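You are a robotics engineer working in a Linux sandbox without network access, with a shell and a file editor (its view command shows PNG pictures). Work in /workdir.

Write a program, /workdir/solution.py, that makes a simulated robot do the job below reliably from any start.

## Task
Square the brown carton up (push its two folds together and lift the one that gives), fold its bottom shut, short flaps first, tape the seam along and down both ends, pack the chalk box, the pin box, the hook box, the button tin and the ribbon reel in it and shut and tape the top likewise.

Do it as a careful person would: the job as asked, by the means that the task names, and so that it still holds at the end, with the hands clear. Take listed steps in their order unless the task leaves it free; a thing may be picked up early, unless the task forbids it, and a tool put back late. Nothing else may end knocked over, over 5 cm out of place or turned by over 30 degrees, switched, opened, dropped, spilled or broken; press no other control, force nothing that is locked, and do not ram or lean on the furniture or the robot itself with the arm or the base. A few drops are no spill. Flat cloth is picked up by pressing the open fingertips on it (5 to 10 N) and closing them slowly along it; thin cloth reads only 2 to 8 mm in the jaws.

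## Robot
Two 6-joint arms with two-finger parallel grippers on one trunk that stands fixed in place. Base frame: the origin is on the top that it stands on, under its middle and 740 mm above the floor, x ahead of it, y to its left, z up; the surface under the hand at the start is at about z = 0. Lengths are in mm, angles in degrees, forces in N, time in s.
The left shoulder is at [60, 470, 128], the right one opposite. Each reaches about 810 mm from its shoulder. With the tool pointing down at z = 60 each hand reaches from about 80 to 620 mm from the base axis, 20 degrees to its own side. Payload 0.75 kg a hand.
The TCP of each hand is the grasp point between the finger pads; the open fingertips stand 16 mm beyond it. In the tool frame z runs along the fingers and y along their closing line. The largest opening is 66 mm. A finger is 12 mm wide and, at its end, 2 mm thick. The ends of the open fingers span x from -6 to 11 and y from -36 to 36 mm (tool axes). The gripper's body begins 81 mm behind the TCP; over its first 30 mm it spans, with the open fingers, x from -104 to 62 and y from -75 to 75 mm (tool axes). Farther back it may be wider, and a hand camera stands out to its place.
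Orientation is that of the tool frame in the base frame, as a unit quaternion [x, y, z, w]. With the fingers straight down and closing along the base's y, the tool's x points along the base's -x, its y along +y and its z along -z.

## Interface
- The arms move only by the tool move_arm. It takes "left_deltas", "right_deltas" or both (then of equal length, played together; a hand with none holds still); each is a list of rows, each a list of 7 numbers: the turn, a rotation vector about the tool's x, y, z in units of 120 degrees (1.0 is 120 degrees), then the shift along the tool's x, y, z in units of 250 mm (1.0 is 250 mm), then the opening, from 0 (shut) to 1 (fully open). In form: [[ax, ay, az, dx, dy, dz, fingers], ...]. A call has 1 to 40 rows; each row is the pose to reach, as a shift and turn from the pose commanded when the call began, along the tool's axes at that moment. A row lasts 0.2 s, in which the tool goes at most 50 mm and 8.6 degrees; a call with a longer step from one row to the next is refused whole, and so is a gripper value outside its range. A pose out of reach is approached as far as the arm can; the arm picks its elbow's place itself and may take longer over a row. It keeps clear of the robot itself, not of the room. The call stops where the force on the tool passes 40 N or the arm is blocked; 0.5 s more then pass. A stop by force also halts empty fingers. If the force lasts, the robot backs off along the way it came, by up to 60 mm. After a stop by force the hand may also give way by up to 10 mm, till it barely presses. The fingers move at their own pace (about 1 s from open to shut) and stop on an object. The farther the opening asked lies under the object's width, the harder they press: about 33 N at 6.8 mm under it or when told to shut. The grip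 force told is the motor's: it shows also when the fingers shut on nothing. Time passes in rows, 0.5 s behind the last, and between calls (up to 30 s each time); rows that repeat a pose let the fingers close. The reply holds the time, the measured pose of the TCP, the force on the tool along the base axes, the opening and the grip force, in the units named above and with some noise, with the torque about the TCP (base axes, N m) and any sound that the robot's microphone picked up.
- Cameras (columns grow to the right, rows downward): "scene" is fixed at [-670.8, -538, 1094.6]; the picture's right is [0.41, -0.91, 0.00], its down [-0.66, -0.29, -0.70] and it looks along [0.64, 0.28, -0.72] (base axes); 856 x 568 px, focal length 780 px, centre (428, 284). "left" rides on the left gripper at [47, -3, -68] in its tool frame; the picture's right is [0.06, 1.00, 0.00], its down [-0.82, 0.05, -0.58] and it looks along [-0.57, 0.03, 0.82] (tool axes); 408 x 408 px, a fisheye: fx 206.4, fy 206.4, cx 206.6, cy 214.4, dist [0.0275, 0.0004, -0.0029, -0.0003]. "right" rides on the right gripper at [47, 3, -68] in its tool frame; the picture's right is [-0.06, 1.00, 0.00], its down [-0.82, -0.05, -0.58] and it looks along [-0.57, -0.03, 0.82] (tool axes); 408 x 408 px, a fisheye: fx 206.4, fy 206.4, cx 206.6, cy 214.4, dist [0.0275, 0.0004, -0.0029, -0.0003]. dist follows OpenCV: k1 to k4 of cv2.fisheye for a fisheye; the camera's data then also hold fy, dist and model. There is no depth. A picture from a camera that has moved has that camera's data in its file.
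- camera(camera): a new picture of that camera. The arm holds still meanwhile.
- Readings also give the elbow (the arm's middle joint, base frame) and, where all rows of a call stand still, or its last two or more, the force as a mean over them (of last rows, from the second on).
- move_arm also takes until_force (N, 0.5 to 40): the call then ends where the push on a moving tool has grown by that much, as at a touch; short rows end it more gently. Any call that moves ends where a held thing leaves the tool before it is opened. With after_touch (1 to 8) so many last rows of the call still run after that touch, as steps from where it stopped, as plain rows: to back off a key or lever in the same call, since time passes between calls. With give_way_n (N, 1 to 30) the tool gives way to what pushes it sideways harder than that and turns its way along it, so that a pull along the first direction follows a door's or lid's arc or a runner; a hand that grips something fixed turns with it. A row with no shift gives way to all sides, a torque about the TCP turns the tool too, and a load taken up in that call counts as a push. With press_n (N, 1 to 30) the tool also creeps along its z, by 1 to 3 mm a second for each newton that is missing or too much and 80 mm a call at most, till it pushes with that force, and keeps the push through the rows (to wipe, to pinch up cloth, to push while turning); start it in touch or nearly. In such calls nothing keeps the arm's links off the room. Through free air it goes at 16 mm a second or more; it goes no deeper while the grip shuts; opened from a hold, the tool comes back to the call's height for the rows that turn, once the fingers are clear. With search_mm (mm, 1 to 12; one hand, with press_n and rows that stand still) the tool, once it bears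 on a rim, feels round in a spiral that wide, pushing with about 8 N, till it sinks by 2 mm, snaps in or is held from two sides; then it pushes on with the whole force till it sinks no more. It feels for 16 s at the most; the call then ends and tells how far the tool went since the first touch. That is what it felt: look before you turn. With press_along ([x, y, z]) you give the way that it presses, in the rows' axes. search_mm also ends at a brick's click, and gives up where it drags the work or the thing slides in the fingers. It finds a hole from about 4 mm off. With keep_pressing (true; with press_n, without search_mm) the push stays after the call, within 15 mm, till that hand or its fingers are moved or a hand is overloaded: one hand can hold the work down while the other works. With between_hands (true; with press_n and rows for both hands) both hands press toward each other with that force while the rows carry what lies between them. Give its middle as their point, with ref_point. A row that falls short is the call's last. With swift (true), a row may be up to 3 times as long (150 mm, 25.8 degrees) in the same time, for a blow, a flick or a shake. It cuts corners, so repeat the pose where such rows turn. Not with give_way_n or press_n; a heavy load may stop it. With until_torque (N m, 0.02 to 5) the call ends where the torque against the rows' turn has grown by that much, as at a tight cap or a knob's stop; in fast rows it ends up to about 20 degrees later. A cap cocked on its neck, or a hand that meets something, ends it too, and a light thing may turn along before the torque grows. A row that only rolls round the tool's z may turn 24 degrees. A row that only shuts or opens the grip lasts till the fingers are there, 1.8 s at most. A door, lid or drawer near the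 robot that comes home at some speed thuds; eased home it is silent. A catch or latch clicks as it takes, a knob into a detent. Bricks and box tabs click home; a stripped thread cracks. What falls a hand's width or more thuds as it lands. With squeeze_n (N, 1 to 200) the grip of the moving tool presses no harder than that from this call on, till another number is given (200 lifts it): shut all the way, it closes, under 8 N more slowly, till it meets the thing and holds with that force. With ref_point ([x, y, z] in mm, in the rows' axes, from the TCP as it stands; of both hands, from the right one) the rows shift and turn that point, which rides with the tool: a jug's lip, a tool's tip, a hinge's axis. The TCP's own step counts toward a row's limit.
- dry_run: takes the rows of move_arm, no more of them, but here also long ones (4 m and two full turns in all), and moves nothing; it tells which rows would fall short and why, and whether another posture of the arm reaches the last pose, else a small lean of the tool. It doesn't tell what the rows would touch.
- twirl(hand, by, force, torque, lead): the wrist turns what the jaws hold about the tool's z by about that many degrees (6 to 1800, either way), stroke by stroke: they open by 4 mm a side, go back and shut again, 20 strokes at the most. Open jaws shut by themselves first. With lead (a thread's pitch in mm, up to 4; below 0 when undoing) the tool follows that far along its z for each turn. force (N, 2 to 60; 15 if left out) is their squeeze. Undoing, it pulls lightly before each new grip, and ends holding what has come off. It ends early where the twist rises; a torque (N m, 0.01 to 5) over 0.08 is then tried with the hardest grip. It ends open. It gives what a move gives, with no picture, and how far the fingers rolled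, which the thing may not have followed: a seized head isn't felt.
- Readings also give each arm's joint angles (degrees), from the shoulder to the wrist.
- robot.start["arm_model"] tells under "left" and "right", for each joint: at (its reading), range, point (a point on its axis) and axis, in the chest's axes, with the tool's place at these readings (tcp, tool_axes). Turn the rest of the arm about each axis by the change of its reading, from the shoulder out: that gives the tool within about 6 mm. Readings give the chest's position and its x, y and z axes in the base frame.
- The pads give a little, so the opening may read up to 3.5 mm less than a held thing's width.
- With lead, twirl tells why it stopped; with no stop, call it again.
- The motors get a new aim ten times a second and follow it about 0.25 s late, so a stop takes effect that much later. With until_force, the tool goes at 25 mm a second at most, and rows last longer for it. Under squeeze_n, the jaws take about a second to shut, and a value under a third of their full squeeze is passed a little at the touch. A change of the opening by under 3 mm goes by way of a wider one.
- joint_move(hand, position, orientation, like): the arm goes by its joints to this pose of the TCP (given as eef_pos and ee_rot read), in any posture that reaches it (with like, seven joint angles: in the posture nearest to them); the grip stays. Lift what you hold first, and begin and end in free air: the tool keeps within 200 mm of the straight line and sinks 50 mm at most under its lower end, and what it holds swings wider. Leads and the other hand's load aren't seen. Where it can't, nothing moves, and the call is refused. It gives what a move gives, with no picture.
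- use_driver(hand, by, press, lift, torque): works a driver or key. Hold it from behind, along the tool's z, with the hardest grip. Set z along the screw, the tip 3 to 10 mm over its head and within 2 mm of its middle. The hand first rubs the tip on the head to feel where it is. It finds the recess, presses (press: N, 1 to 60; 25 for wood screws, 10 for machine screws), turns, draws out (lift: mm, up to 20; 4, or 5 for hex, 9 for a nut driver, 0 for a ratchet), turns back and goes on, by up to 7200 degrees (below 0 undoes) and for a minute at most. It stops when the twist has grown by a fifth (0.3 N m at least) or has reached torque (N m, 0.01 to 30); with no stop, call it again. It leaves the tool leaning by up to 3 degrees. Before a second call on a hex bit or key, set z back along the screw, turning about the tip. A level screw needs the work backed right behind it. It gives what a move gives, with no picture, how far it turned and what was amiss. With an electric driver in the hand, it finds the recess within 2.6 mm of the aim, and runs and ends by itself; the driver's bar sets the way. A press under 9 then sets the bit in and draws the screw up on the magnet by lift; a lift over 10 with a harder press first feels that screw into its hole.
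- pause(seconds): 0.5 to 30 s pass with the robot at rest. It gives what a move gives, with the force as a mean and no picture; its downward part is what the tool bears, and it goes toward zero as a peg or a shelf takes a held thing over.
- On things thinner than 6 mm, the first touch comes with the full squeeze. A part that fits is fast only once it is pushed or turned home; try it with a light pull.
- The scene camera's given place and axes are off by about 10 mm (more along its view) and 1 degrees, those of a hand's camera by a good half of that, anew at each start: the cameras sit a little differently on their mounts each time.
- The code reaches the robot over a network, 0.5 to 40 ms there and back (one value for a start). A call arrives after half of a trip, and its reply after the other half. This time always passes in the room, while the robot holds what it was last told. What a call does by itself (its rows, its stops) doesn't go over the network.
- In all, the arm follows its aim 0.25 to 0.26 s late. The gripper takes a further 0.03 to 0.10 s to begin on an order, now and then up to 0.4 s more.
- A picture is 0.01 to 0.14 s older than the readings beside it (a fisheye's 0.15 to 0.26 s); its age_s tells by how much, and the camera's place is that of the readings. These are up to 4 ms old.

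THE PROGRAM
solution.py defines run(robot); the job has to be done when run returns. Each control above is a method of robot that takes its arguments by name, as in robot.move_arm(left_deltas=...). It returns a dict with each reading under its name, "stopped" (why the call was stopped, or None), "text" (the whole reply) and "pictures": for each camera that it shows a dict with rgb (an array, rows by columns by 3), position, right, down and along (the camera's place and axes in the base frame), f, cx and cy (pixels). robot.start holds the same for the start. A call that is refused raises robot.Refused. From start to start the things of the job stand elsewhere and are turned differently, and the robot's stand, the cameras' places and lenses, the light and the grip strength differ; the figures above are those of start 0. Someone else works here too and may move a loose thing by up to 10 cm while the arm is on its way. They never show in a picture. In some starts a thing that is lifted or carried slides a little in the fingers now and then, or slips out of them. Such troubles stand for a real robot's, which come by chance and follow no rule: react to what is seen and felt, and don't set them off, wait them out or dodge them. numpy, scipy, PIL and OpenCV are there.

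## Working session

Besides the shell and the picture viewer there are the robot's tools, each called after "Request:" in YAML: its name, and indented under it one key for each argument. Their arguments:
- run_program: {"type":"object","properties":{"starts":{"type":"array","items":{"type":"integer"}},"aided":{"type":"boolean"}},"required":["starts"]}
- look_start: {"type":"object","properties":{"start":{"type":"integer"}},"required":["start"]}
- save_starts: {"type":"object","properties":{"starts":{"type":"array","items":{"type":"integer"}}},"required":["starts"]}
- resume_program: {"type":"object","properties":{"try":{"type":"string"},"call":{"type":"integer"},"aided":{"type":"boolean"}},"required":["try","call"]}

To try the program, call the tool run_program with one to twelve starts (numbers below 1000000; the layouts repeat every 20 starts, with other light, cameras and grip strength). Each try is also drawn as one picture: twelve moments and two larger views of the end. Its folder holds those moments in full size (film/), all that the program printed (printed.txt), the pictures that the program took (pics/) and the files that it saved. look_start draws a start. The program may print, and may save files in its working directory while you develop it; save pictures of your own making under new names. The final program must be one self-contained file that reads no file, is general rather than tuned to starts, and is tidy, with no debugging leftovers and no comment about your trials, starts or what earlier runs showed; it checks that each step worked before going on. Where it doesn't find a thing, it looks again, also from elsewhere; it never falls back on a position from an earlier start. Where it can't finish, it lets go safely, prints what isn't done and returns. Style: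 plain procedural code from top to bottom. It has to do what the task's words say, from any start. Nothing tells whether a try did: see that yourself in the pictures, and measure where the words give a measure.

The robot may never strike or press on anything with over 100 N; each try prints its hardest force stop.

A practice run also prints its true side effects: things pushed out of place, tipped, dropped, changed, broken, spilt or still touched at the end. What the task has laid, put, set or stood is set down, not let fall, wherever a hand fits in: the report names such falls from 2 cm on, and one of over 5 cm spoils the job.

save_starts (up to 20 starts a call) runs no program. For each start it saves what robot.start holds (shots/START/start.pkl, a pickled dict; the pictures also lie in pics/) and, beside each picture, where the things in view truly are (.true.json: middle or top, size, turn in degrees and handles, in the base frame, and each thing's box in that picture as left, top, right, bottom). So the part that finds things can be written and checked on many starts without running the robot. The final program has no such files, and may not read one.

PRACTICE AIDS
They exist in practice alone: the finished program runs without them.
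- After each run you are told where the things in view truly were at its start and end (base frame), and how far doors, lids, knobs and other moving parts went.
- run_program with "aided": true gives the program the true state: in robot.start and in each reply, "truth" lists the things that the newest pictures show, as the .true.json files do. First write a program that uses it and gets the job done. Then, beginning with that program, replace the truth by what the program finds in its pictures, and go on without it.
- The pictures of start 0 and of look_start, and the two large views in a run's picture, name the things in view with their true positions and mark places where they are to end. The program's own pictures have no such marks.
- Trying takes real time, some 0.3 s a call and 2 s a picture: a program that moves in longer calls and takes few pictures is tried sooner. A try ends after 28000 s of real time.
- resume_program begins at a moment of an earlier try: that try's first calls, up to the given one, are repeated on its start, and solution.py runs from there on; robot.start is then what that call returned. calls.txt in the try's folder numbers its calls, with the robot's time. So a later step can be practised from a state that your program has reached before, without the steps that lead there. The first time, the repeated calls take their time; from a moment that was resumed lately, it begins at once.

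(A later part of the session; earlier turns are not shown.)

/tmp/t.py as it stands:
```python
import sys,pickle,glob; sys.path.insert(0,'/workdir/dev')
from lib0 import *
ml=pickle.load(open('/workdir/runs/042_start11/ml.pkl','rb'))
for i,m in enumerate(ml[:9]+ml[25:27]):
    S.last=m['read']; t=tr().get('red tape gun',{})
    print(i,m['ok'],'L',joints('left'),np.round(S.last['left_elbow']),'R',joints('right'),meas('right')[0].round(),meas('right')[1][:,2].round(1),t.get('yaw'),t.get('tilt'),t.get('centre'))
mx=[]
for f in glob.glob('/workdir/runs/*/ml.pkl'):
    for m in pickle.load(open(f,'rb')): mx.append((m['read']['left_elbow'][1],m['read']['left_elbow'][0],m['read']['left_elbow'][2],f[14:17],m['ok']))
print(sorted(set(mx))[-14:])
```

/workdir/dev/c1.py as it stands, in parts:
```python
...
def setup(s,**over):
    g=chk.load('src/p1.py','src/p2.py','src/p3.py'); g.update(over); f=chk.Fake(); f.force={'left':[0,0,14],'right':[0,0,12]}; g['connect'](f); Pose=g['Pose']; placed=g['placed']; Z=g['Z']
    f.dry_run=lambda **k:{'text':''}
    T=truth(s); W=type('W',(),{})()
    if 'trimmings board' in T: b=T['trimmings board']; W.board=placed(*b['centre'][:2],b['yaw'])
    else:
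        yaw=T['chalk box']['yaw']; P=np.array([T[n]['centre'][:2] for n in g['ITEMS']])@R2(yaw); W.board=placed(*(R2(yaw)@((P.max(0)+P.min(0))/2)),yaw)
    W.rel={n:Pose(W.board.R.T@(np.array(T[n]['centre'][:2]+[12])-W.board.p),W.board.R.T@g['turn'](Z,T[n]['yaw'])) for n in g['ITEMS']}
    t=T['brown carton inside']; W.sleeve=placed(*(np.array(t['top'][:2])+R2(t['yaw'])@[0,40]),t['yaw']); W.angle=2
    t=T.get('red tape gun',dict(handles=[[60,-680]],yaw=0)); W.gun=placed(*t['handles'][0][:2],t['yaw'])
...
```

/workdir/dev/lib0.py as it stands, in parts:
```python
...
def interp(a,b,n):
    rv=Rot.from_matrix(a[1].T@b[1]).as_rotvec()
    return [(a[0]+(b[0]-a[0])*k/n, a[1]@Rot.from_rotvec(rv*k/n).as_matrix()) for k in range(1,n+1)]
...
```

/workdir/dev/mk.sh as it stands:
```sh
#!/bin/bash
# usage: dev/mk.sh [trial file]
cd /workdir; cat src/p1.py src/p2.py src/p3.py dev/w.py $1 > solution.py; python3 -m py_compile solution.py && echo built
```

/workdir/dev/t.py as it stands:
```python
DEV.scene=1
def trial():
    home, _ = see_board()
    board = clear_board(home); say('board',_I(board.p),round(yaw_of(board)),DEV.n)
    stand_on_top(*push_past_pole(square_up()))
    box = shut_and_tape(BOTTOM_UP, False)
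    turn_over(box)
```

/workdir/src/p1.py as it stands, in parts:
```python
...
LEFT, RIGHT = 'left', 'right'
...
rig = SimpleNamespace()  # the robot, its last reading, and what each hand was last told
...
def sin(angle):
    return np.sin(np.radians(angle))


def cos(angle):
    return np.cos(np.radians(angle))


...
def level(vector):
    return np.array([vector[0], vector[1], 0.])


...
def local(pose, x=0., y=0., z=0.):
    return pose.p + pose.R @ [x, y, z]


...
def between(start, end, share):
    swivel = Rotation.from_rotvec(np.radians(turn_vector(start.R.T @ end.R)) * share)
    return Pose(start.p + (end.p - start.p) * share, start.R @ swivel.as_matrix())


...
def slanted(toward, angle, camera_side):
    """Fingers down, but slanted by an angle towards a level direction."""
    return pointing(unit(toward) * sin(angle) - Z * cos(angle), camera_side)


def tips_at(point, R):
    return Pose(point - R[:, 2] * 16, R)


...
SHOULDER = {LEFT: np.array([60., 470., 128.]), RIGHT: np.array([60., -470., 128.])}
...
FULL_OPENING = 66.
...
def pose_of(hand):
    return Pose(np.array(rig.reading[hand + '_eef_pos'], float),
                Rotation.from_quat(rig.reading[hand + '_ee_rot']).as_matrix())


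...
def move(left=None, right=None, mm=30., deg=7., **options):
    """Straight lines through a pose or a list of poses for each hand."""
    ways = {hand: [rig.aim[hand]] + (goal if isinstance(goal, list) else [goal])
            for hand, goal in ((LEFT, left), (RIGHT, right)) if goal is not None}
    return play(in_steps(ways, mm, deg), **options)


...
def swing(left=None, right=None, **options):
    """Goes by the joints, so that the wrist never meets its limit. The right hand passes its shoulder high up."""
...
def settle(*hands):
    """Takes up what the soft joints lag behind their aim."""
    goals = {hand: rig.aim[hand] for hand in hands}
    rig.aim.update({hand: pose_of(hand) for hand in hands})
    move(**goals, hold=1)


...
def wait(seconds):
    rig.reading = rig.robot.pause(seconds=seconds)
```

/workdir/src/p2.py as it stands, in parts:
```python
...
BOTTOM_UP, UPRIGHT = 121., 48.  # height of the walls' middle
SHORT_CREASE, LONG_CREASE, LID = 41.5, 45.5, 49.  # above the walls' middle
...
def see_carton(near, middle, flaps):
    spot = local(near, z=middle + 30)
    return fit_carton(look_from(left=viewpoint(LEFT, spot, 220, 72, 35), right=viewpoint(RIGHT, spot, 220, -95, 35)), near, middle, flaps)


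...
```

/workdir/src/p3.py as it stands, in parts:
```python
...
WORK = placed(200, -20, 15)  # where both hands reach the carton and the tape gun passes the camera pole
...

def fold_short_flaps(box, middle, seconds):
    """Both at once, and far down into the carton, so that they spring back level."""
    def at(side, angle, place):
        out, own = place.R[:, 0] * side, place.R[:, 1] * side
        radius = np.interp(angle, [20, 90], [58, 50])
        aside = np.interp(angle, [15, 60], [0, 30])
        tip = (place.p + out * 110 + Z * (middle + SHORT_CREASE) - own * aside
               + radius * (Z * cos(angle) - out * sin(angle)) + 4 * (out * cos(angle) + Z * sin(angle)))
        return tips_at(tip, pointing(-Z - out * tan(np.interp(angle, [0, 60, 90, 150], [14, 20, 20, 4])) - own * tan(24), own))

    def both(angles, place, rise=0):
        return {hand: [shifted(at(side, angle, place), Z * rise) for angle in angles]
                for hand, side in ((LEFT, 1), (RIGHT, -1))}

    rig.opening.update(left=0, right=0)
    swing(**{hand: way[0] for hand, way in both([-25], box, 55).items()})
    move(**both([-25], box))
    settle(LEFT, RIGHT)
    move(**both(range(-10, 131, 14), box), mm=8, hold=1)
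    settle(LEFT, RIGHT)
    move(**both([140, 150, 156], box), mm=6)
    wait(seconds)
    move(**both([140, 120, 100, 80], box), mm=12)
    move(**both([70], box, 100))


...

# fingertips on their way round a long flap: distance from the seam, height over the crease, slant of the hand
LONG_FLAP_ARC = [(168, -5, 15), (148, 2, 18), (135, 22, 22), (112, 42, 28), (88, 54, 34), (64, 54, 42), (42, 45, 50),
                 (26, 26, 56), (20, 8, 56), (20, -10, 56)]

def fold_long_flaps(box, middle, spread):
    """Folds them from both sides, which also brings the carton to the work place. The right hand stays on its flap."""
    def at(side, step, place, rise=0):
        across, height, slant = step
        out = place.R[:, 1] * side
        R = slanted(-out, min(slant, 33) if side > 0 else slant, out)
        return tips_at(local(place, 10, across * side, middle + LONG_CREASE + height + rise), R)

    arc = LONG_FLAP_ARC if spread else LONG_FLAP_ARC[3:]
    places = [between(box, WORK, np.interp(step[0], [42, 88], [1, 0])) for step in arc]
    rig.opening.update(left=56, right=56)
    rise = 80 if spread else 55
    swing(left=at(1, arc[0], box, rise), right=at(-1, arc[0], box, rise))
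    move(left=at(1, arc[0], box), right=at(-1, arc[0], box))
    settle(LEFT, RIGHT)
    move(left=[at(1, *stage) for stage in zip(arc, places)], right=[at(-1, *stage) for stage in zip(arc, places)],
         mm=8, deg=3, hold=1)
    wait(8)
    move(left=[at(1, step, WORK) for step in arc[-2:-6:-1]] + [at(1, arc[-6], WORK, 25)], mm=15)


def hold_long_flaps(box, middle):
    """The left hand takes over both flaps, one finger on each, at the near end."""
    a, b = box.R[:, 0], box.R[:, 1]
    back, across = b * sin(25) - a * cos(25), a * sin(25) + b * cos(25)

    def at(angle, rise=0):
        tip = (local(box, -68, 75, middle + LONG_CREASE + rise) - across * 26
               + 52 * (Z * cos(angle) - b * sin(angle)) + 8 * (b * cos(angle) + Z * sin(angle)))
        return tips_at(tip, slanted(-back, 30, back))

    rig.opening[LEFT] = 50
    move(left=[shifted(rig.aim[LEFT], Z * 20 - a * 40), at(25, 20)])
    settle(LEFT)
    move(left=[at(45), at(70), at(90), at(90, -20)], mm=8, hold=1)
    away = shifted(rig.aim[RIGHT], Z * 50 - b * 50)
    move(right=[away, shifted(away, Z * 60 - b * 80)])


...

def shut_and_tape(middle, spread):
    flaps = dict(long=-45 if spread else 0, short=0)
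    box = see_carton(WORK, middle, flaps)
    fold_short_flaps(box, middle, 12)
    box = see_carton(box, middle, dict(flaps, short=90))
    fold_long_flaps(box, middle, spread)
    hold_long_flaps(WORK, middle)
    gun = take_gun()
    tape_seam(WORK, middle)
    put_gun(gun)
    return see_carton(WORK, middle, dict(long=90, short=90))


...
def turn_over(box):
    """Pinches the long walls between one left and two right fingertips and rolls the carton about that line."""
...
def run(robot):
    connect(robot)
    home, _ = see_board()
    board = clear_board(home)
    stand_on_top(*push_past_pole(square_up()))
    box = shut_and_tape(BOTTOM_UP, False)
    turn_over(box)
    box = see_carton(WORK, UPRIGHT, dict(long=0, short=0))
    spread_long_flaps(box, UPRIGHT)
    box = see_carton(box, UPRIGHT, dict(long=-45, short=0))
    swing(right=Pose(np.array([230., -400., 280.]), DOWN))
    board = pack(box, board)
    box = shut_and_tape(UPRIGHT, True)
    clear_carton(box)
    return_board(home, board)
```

View /workdir/dev/a.png

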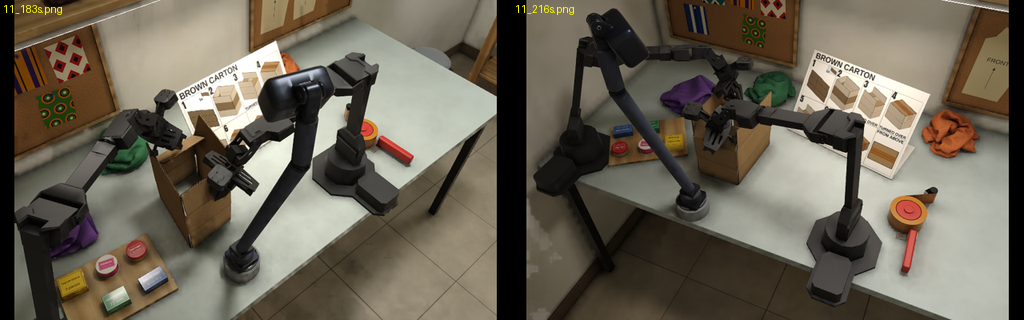

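```bash
cd /workdir; cat dev/f1.py dev/f2.py dev/e15.py; grep -v "^\(  note\)" runs/034_start11/printed.txt | cut -c1-150 | head -40
```

```text
up=lambda q,d:(q[0]+Z*d,q[1])
def shorts(hs):
    c,a,b=sframe(); S.grip['left']=S.grip['right']=0.8
    def Q(s,th,r=55):
        o=a*s
        return tipat(c+o*110+Z*hs+r*(Z*cos(th)-o*sin(th))+8*(o*cos(th)+Z*sin(th)*0.5),tilted(-o,np.interp(th,[0,80],[10,25]),-o))
    jboth(up(Q(-1,-22),45),up(Q(1,-22),45)); both(Q(-1,-22),Q(1,-22)); settle('left','right')
    for th in (0,20,45,70,90,105):
        L=np.linspace(th-10,th,2)
        ways([Q(-1,t) for t in L],[Q(1,t) for t in L],mm=8,hold=1); print(fr('left'),fr('right')); cs(str(th))
    ways([Q(-1,t) for t in(70,45,20)]+[up(Q(-1,0),40)],[Q(1,t) for t in(70,45,20)]+[up(Q(1,0),40)],mm=15); look(); cs('rel')
    c,a,b=sframe(); S.grip['left']=S.grip['right']=0
    def Q(s,th,r=52):
        o=a*s; tau=np.interp(th,[90,140],[20,10])
        z=unit(-Z-o*np.tan(rad(tau))+s*b*np.tan(rad(22)))
        return tipat(c+o*110+Z*hs+s*b*28+r*(Z*cos(th)-o*sin(th))+4*(o*cos(th)+Z*sin(th)),frame(z,-s*b))
    jboth(up(Q(-1,35),50),up(Q(1,35),50)); both(Q(-1,35),Q(1,35)); settle('left','right')
    for th in (70,90,110,130,145):
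        L=np.linspace(th-15,th,2)
        ways([Q(-1,t) for t in L],[Q(1,t) for t in L],mm=8,hold=1); print(fr('left'),fr('right')); cs(str(th))
    S.last=S.robot.pause(seconds=2)
    ways([Q(-1,120),up(Q(-1,100),10),up(Q(-1,90),120)],[Q(1,120),up(Q(1,100),10),up(Q(1,90),120)],mm=15); look(); cs('rel')
def longs(hs):
    c,a,b=sframe(); S.grip['left']=S.grip['right']=1
    def Q(s,th,r=55):
        o=b*s
        return tipat(c+o*75+Z*(hs+4)+r*(Z*cos(th)-o*sin(th))+5*(o*cos(th)+Z*sin(th)),tilted(-o,45,o))
    both(up((S.cmd['left'][0]+b*90,S.cmd['left'][1]),10),up((S.cmd['right'][0]-b*90,S.cmd['right'][1]),10))
    jboth(up(Q(1,-25),60),up(Q(-1,-25),60)); both(Q(1,-25),Q(-1,-25)); settle('left','right')
    for th in (0,20,45,70,90,98):
        L=np.linspace(th-8,th,2)
        ways([Q(1,t) for t in L],[Q(-1,t) for t in L],mm=8,hold=1); print(fr('left'),fr('right')); cs(str(th))
    S.last=S.robot.pause(seconds=2)
    ways([Q(1,t) for t in(70,45,20)]+[up(Q(1,0),50)],[Q(-1,t) for t in(70,45,20)]+[up(Q(-1,0),50)],mm=15); look(); cs('rel')
def longs(hs,c1,yaw1):
    c,a,b=sframe(); S.grip['left']=S.grip['right']=0.85
    yaw0=np.degrees(np.arctan2(a[1],a[0]))
    def Q(s,th,k=1,r=55):
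        R=rot(Z,yaw0+(yaw1-yaw0)*k); o=R[:,1]*s
        return tipat(c+(c1-c)*k+R[:,0]*10+o*75+Z*(hs+4)+r*(Z*cos(th)-o*sin(th))+8*(o*cos(th)+Z*sin(th)),tilted(-o,45,o))
    both(up((S.cmd['left'][0]+b*90,S.cmd['left'][1]),10),up((S.cmd['right'][0]-b*90,S.cmd['right'][1]),10))
    jboth(up(Q(1,-25,0),60),up(Q(-1,-25,0),60)); both(Q(1,-25,0),Q(-1,-25,0)); settle('left','right')
    for th,k in ((0,0),(30,0),(35,0.5),(40,1),(70,1),(90,1),(100,1),(110,1)):
        both(Q(1,th,k),Q(-1,th,k),mm=8,deg=3,hold=1); print(fr('left'),fr('right'),end=''); cs(str(th))
    S.last=S.robot.pause(seconds=8)
    play({'left':way('left',[Q(1,t) for t in(80,60,35)]+[up(Q(1,0),25)],15)}); cs('rel')
    c,a,b=sframe()
    out=-a*cos(25)+b*sin(25); e=a*sin(25)+b*cos(25); R=tilted(-out,30,out); S.grip['left']=0.75
    def H(th,dz=0,r=52): return tipat(c-a*68+b*75+Z*(hs+4+dz)+r*(Z*cos(th)-b*sin(th))+8*(b*cos(th)+Z*sin(th))-e*26,R)
    go('left',S.cmd['left'][0]+b*40-a*40+Z*20); go('left',*up(H(25),20)); settle('left')
    for th,dz in ((45,0),(70,0),(90,0),(90,-10),(90,-20)):
        go('left',*H(th,dz),mm=8,hold=1); print(fr('left'),end=''); cs(str(th))
    go('right',S.cmd['right'][0]+Z*60-b*60); go('right',S.cmd['right'][0]+Z*60-b*100); look(); print(fr('left'),end=''); cs('held')
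def gunpose():
    t=tr().get('red tape gun'); return t and {k:v for k,v in t.items() if k not in('name','size','box')}
def run(robot):
    init(robot); look(); shorts(162); longs(162); done()
l 87,17,239 e -4,4,7 F 0,4,-3 | r 322,-70,233 e 4,-2,0 F 5,5,2 |
0 c [202 -28 122] yaw -17 v [0.0, 0.0, -1.0] lW=89 rW=89
l 96,10,242 e -12,4,11 F -3,2,0 | r 311,-68,232 e 10,-6,1 F 8,4,3 |
20 c [201 -28 122] yaw -17 v [-0.0, -0.0, -1.0] lB=12 lW=88 rB=13 rW=88
l 113,2,231 e -14,2,12 F -4,1,2 | r 296,-63,221 e 14,-8,3 F 8,3,4 |
45 c [200 -28 122] yaw -17 v [-0.0, -0.0, -1.0] lB=32 lW=88 rB=32 rW=88
l 131,-4,211 e -10,1,12 F -4,0,2 | r 278,-55,204 e 10,-5,5 F 7,3,5 |
70 c [199 -26 121] yaw -18 v [-0.0, -0.0, -1.0] lB=60 lW=87 rB=56 rW=86
l 138,-6,196 e -8,1,16 F -2,0,8 | r 274,-54,196 e 11,-6,15 F 6,0,13 |
90 c [198 -26 121] yaw -18 v [0.0, 0.0, -1.0] bB=-3 fB=-3 lB=71 lW=86 rB=71 rW=86
l 141,-6,183 e -6,1,17 F -3,0,12 | r 271,-53,183 e 9,-5,17 F 3,-1,8 |
105 c [198 -25 121] yaw -18 v [-0.0, -0.0, -1.0] lB=91 lW=87 rB=85 rW=87
rel c [196 -24 122] yaw -20 v [-0.0, -0.0, -1.0] lB=45 lW=87 rB=43 rW=87
l 123,-21,210 e -2,1,12 F 0,0,3 | r 275,-28,201 e 8,-3,4 F 4,4,3 |
70 c [196 -23 122] yaw -20 v [0.0, -0.0, -1.0] lB=67 lW=87 rB=59 rW=87
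l 129,-23,194 e 0,0,13 F -1,1,5 | r 272,-27,192 e 9,-3,12 F 2,0,8 |
90 c [196 -23 121] yaw -19 v [-0.0, -0.0, -1.0] lB=77 lW=87 rB=75 rW=87
l 132,-24,176 e 4,-1,13 F 2,0,4 | r 270,-26,172 e 6,-2,10 F 2,1,4 |
110 c [196 -22 121] yaw -19 v [0.0, 0.0, -1.0] lB=102 lW=87 rB=94 rW=87
l 129,-22,160 e 7,-2,14 F 2,-1,5 | r 268,-25,158 e -2,2,11 F 0,2,4 |
130 c [194 -21 121] yaw -19 v [-0.0, -0.0, -1.0] lB=118 lW=87 rB=109 rW=87
l 123,-19,149 e 9,-1,13 F 2,0,3 | r 274,-26,152 e -5,4,16 F -2,1,4 |
145 c [193 -20 121] yaw -20 v [-0.0, -0.0, -1.0] lB=127 lW=87 rB=122 rW=87
rel c [193 -21 122] yaw -20 v [-0.0, -0.0, -1.0] lB=72 lW=87 rB=69 rW=87
l 223,68,226 e -2,3,-6 F -2,3,0 | r 163,-108,224 e 0,-2,-8 F 0,-3,-2 |
0 c [195 -18 122] yaw -20 v [-0.0, -0.0, -1.0] lB=72 lW=87 rB=69 rW=87
l 227,61,226 e 9,14,-5 F -3,30,8 | r 177,-101,224 e 8,-12,-6 F -5,-30,5 |
20 c [204 -17 121] yaw -19 v [-0.0, 0.0, -1.0] bB=8 fB=9 lB=73 lW=90 rB=70 rW=90
STOPPED stopped in row 3 (right hand): the force on the tool passed its limit at 44 N (the readings are from after the
l 233,64,227 e 0,0,0 F 0,4,1 | r 182,-99,224 e 0,0,0 F 0,-3,2 |
45 c [209 -16 122] yaw -19 v [0.0, -0.0, -1.0] bB=7 fB=8 fT=3 lB=72 lW=90 rB=70 rW=90
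STOPPED stopped in row 5 (left hand): the force on the tool passed its limit at 50 N (the readings are from after the 
l 236,64,228 e 0,0,0 F -2,6,2 | r 185,-98,224 e 0,0,0 F -1,-5,3 |
70 c [212 -15 121] yaw -19 v [-0.0, -0.0, -1.0] bB=7 fB=8 fT=3 lB=72 lW=90 rB=70 rW=90
STOPPED stopped in row 5 (left hand): the force on the tool passed its limit at 45 N (the readings are from after the 
l 243,66,228 e 0,0,0 F 0,3,0 | r 190,-97,224 e 0,0,0 F 0,-4,2 |
90 c [218 -14 121] yaw -20 v [-0.0, -0.0, -1.0] bB=7 fB=8 fT=4 lB=72 lW=90 rB=70 rW=90
STOPPED stopped in row 5 (left hand): the force on the tool passed its limit at 56 N (the readings are from after the 
l 247,66,229 e 0,0,0 F 0,3,2 | r 192,-96,224 e 0,0,0 F 0,-3,2 |
98 c [222 -13 121] yaw -21 v [-0.0, -0.0, -1.0] bB=8 fB=8 fT=5 lB=72 lW=90 rB=70 rW=90
```

```bash
cd /workdir
python3 - <<'E'
s=open('src/p3.py').read()
a=s.index('def fold_short_flaps('); b=s.index('# fingertips on their way round')
s=s[:a]+'''def on_both_sides(at, steps):
    """Poses for both hands; side is 1 for the left hand and -1 for the right one."""
    return {hand: [at(side, *np.atleast_1d(step)) for step in steps] for hand, side in ((LEFT, 1), (RIGHT, -1))}


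def swing_both(at, step):
    swing(**{hand: way[0] for hand, way in on_both_sides(at, [step]).items()})


def spread_long_flaps(box, middle, last):
    """Bends them outwards, which makes room for the hands. Each open hand straddles a flap."""
    def at(side, angle, rise=0):
        out = box.R[:, 1] * side
        tip = (local(box, 0, 73 * side, middle + LONG_CREASE + rise)
               + 45 * (Z * cos(angle) + out * sin(angle)) + 3 * (Z * sin(angle) - out * cos(angle)))
        return tips_at(tip + 33 * (out * cos(10) - Z * sin(10)), slanted(-out, 10, box.R[:, 0]))

    rig.opening.update(left=FULL_OPENING, right=FULL_OPENING)
    swing_both(at, (-25, 70))
    move(**on_both_sides(at, [(-25, 50)]))
    settle(LEFT, RIGHT)
    move(**on_both_sides(at, [(-25, 5)]), mm=15)
    settle(LEFT, RIGHT)
    move(**on_both_sides(at, np.linspace(-10, last, 8)), mm=7, hold=1)
    wait(2)
    move(**on_both_sides(at, [last - 25, last - 50, (last - 65, 20), (last - 65, 80)]), mm=15)


def fold_short_flaps(box, middle, seconds):
    """Both at once, and far down into the carton, so that they spring back level."""
    def at(side, angle, rise=0):
        out = box.R[:, 0] * side
        tip = (local(box, 110 * side, 0, middle + SHORT_CREASE + rise)
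               + np.interp(angle, [40, 110], [55, 48]) * (Z * cos(angle) - out * sin(angle))
               + 8 * out * cos(angle) + 4 * Z * sin(angle))
        return tips_at(tip, slanted(-out, np.interp(angle, [0, 70, 100, 150], [10, 22, 20, 4]), -out))

    rig.opening.update(left=52, right=52)
    swing_both(at, (-22, 55))
    move(**on_both_sides(at, [-22]))
    settle(LEFT, RIGHT)
    move(**on_both_sides(at, range(-10, 131, 14)), mm=8, hold=1)
    settle(LEFT, RIGHT)
    move(**on_both_sides(at, [140, 150, 156]), mm=6)
    wait(seconds)
    move(**on_both_sides(at, [140, 120, 100, 80, (70, 20), (70, 100)]), mm=12)


'''+s[b:]
a=s.index('def fold_long_flaps('); b=s.index('def hold_long_flaps')
s=s[:a]+'''def fold_long_flaps(box, middle):
    """Folds them from both sides, which also brings the carton to the work place. The right hand stays on its flap."""
    def at(side, across, height, slant):
        place = between(box, WORK, np.interp(across, [42, 88], [1, 0]))
        out = place.R[:, 1] * side
        R = slanted(-out, min(slant, 33) if side > 0 else slant, out)
        return tips_at(local(place, 10, across * side, middle + LONG_CREASE + height), R)

    rig.opening.update(left=56, right=56)
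    swing_both(at, (168, 110, 15))
    move(**on_both_sides(at, LONG_FLAP_ARC[:1]))
    settle(LEFT, RIGHT)
    move(**on_both_sides(at, LONG_FLAP_ARC), mm=8, deg=3, hold=1)
    wait(8)
    move(left=[at(1, *step) for step in LONG_FLAP_ARC[-2:-6:-1] + [(88, 80, 34)]], mm=15)


'''+s[b:]
a=s.index('def shut_and_tape('); b=s.index("    hold_long_flaps(WORK")
s=s[:a]+'''def shut_and_tape(middle, spread):
    box = see_carton(WORK, middle, dict(long=spread, short=0))
    fold_short_flaps(box, middle, 12)
    box = see_carton(box, middle, dict(long=spread, short=90))
    fold_long_flaps(box, middle)
'''+s[b:]
s=s.replace("    box = shut_and_tape(BOTTOM_UP, False)","    spread_long_flaps(see_carton(WORK, BOTTOM_UP, dict(long=0, short=0)), BOTTOM_UP, 85)\n    box = shut_and_tape(BOTTOM_UP, -25)")
s=s.replace("spread_long_flaps(box, UPRIGHT)","spread_long_flaps(box, UPRIGHT, 110)").replace("shut_and_tape(UPRIGHT, True)","shut_and_tape(UPRIGHT, -45)")
open('src/p3.py','w').write(s)
open('dev/t.py','w').write('''DEV.scene=1
def trial():
    rig.aim.update({h:pose_of(h) for h in SHOULDER})
    spread_long_flaps(see_carton(WORK, BOTTOM_UP, dict(long=0, short=0)), BOTTOM_UP, 85)
    box = shut_and_tape(BOTTOM_UP, -25)
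    turn_over(box)
''')
E
python3 dev/c1.py 0 | tail -n +8; dev/mk.sh dev/t.py; grep -n "^10[5-9] \|^11[01] " runs/049_start7/calls.txt | cut -c1-80
```

```text
stand_on_top q6 4 r#89[-66, -173, 220]
see_carton 
spread_long_flaps 
107 193.1 1
built
105:105 169.4 s move_arm
106:106 170.5 s move_arm
107:107 170.5 s camera
108:108 173.9 s move_arm
109:109 173.9 s camera
110:110 174.0 s camera
111:111 175.9 s move_armTraceback (most recent call last):
  File "/workdir/dev/c1.py", line 42, in <module>
    try: g['run'](f)
         ~~~~~~~~^^^
  File "prog", line 923, in run
  File "prog", line 762, in shut_and_tape
  File "/workdir/dev/c1.py", line 23, in w
    r=fn(*a,**k); f.label=old
  File "prog", line 620, in fold_short_flaps
  File "prog", line 588, in swing_both
  File "prog", line 225, in swing
  File "prog", line 213, in joint_path
Trouble: a place is out of reach
```

```bash
cd /workdir; wc -l src/*.py dev/*.py; cat dev/t.py
```

```text
   260 src/p1.py
    66 src/p2.py
   606 src/p3.py
    43 dev/c1.py
    20 dev/c2.py
    14 dev/cam.py
    82 dev/chk.py
    26 dev/col.py
    13 dev/e1.py
    18 dev/e10.py
    21 dev/e11.py
    30 dev/e12.py
    34 dev/e13.py
    68 dev/e14.py
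     2 dev/e15.py
    17 dev/e16.py
    12 dev/e17.py
    10 dev/e18.py
    13 dev/e19.py
    24 dev/e2.py
     9 dev/e20.py
    14 dev/e21.py
    18 dev/e22.py
    21 dev/e23.py
    30 dev/e24.py
     6 dev/e25.py
    17 dev/e26.py
    24 dev/e27.py
    13 dev/e3.py
    31 dev/e4.py
    21 dev/e5.py
    27 dev/e6.py
    25 dev/e7.py
    34 dev/e8.py
    18 dev/e9.py
    34 dev/f1.py
    21 dev/f2.py
    31 dev/f3.py
    30 dev/f4.py
    38 dev/fake.py
    33 dev/lay.py
   152 dev/lib0.py
    26 dev/lib1.py
    20 dev/mont.py
     7 dev/q.py
     1 dev/rel.py
    11 dev/sheet.py
     6 dev/t.py
    23 dev/t1.py
   105 dev/w.py
  2225 total
DEV.scene=1
def trial():
    rig.aim.update({h:pose_of(h) for h in SHOULDER})
    spread_long_flaps(see_carton(WORK, BOTTOM_UP, dict(long=0, short=0)), BOTTOM_UP, 85)
    box = shut_and_tape(BOTTOM_UP, -25)
    turn_over(box)
```

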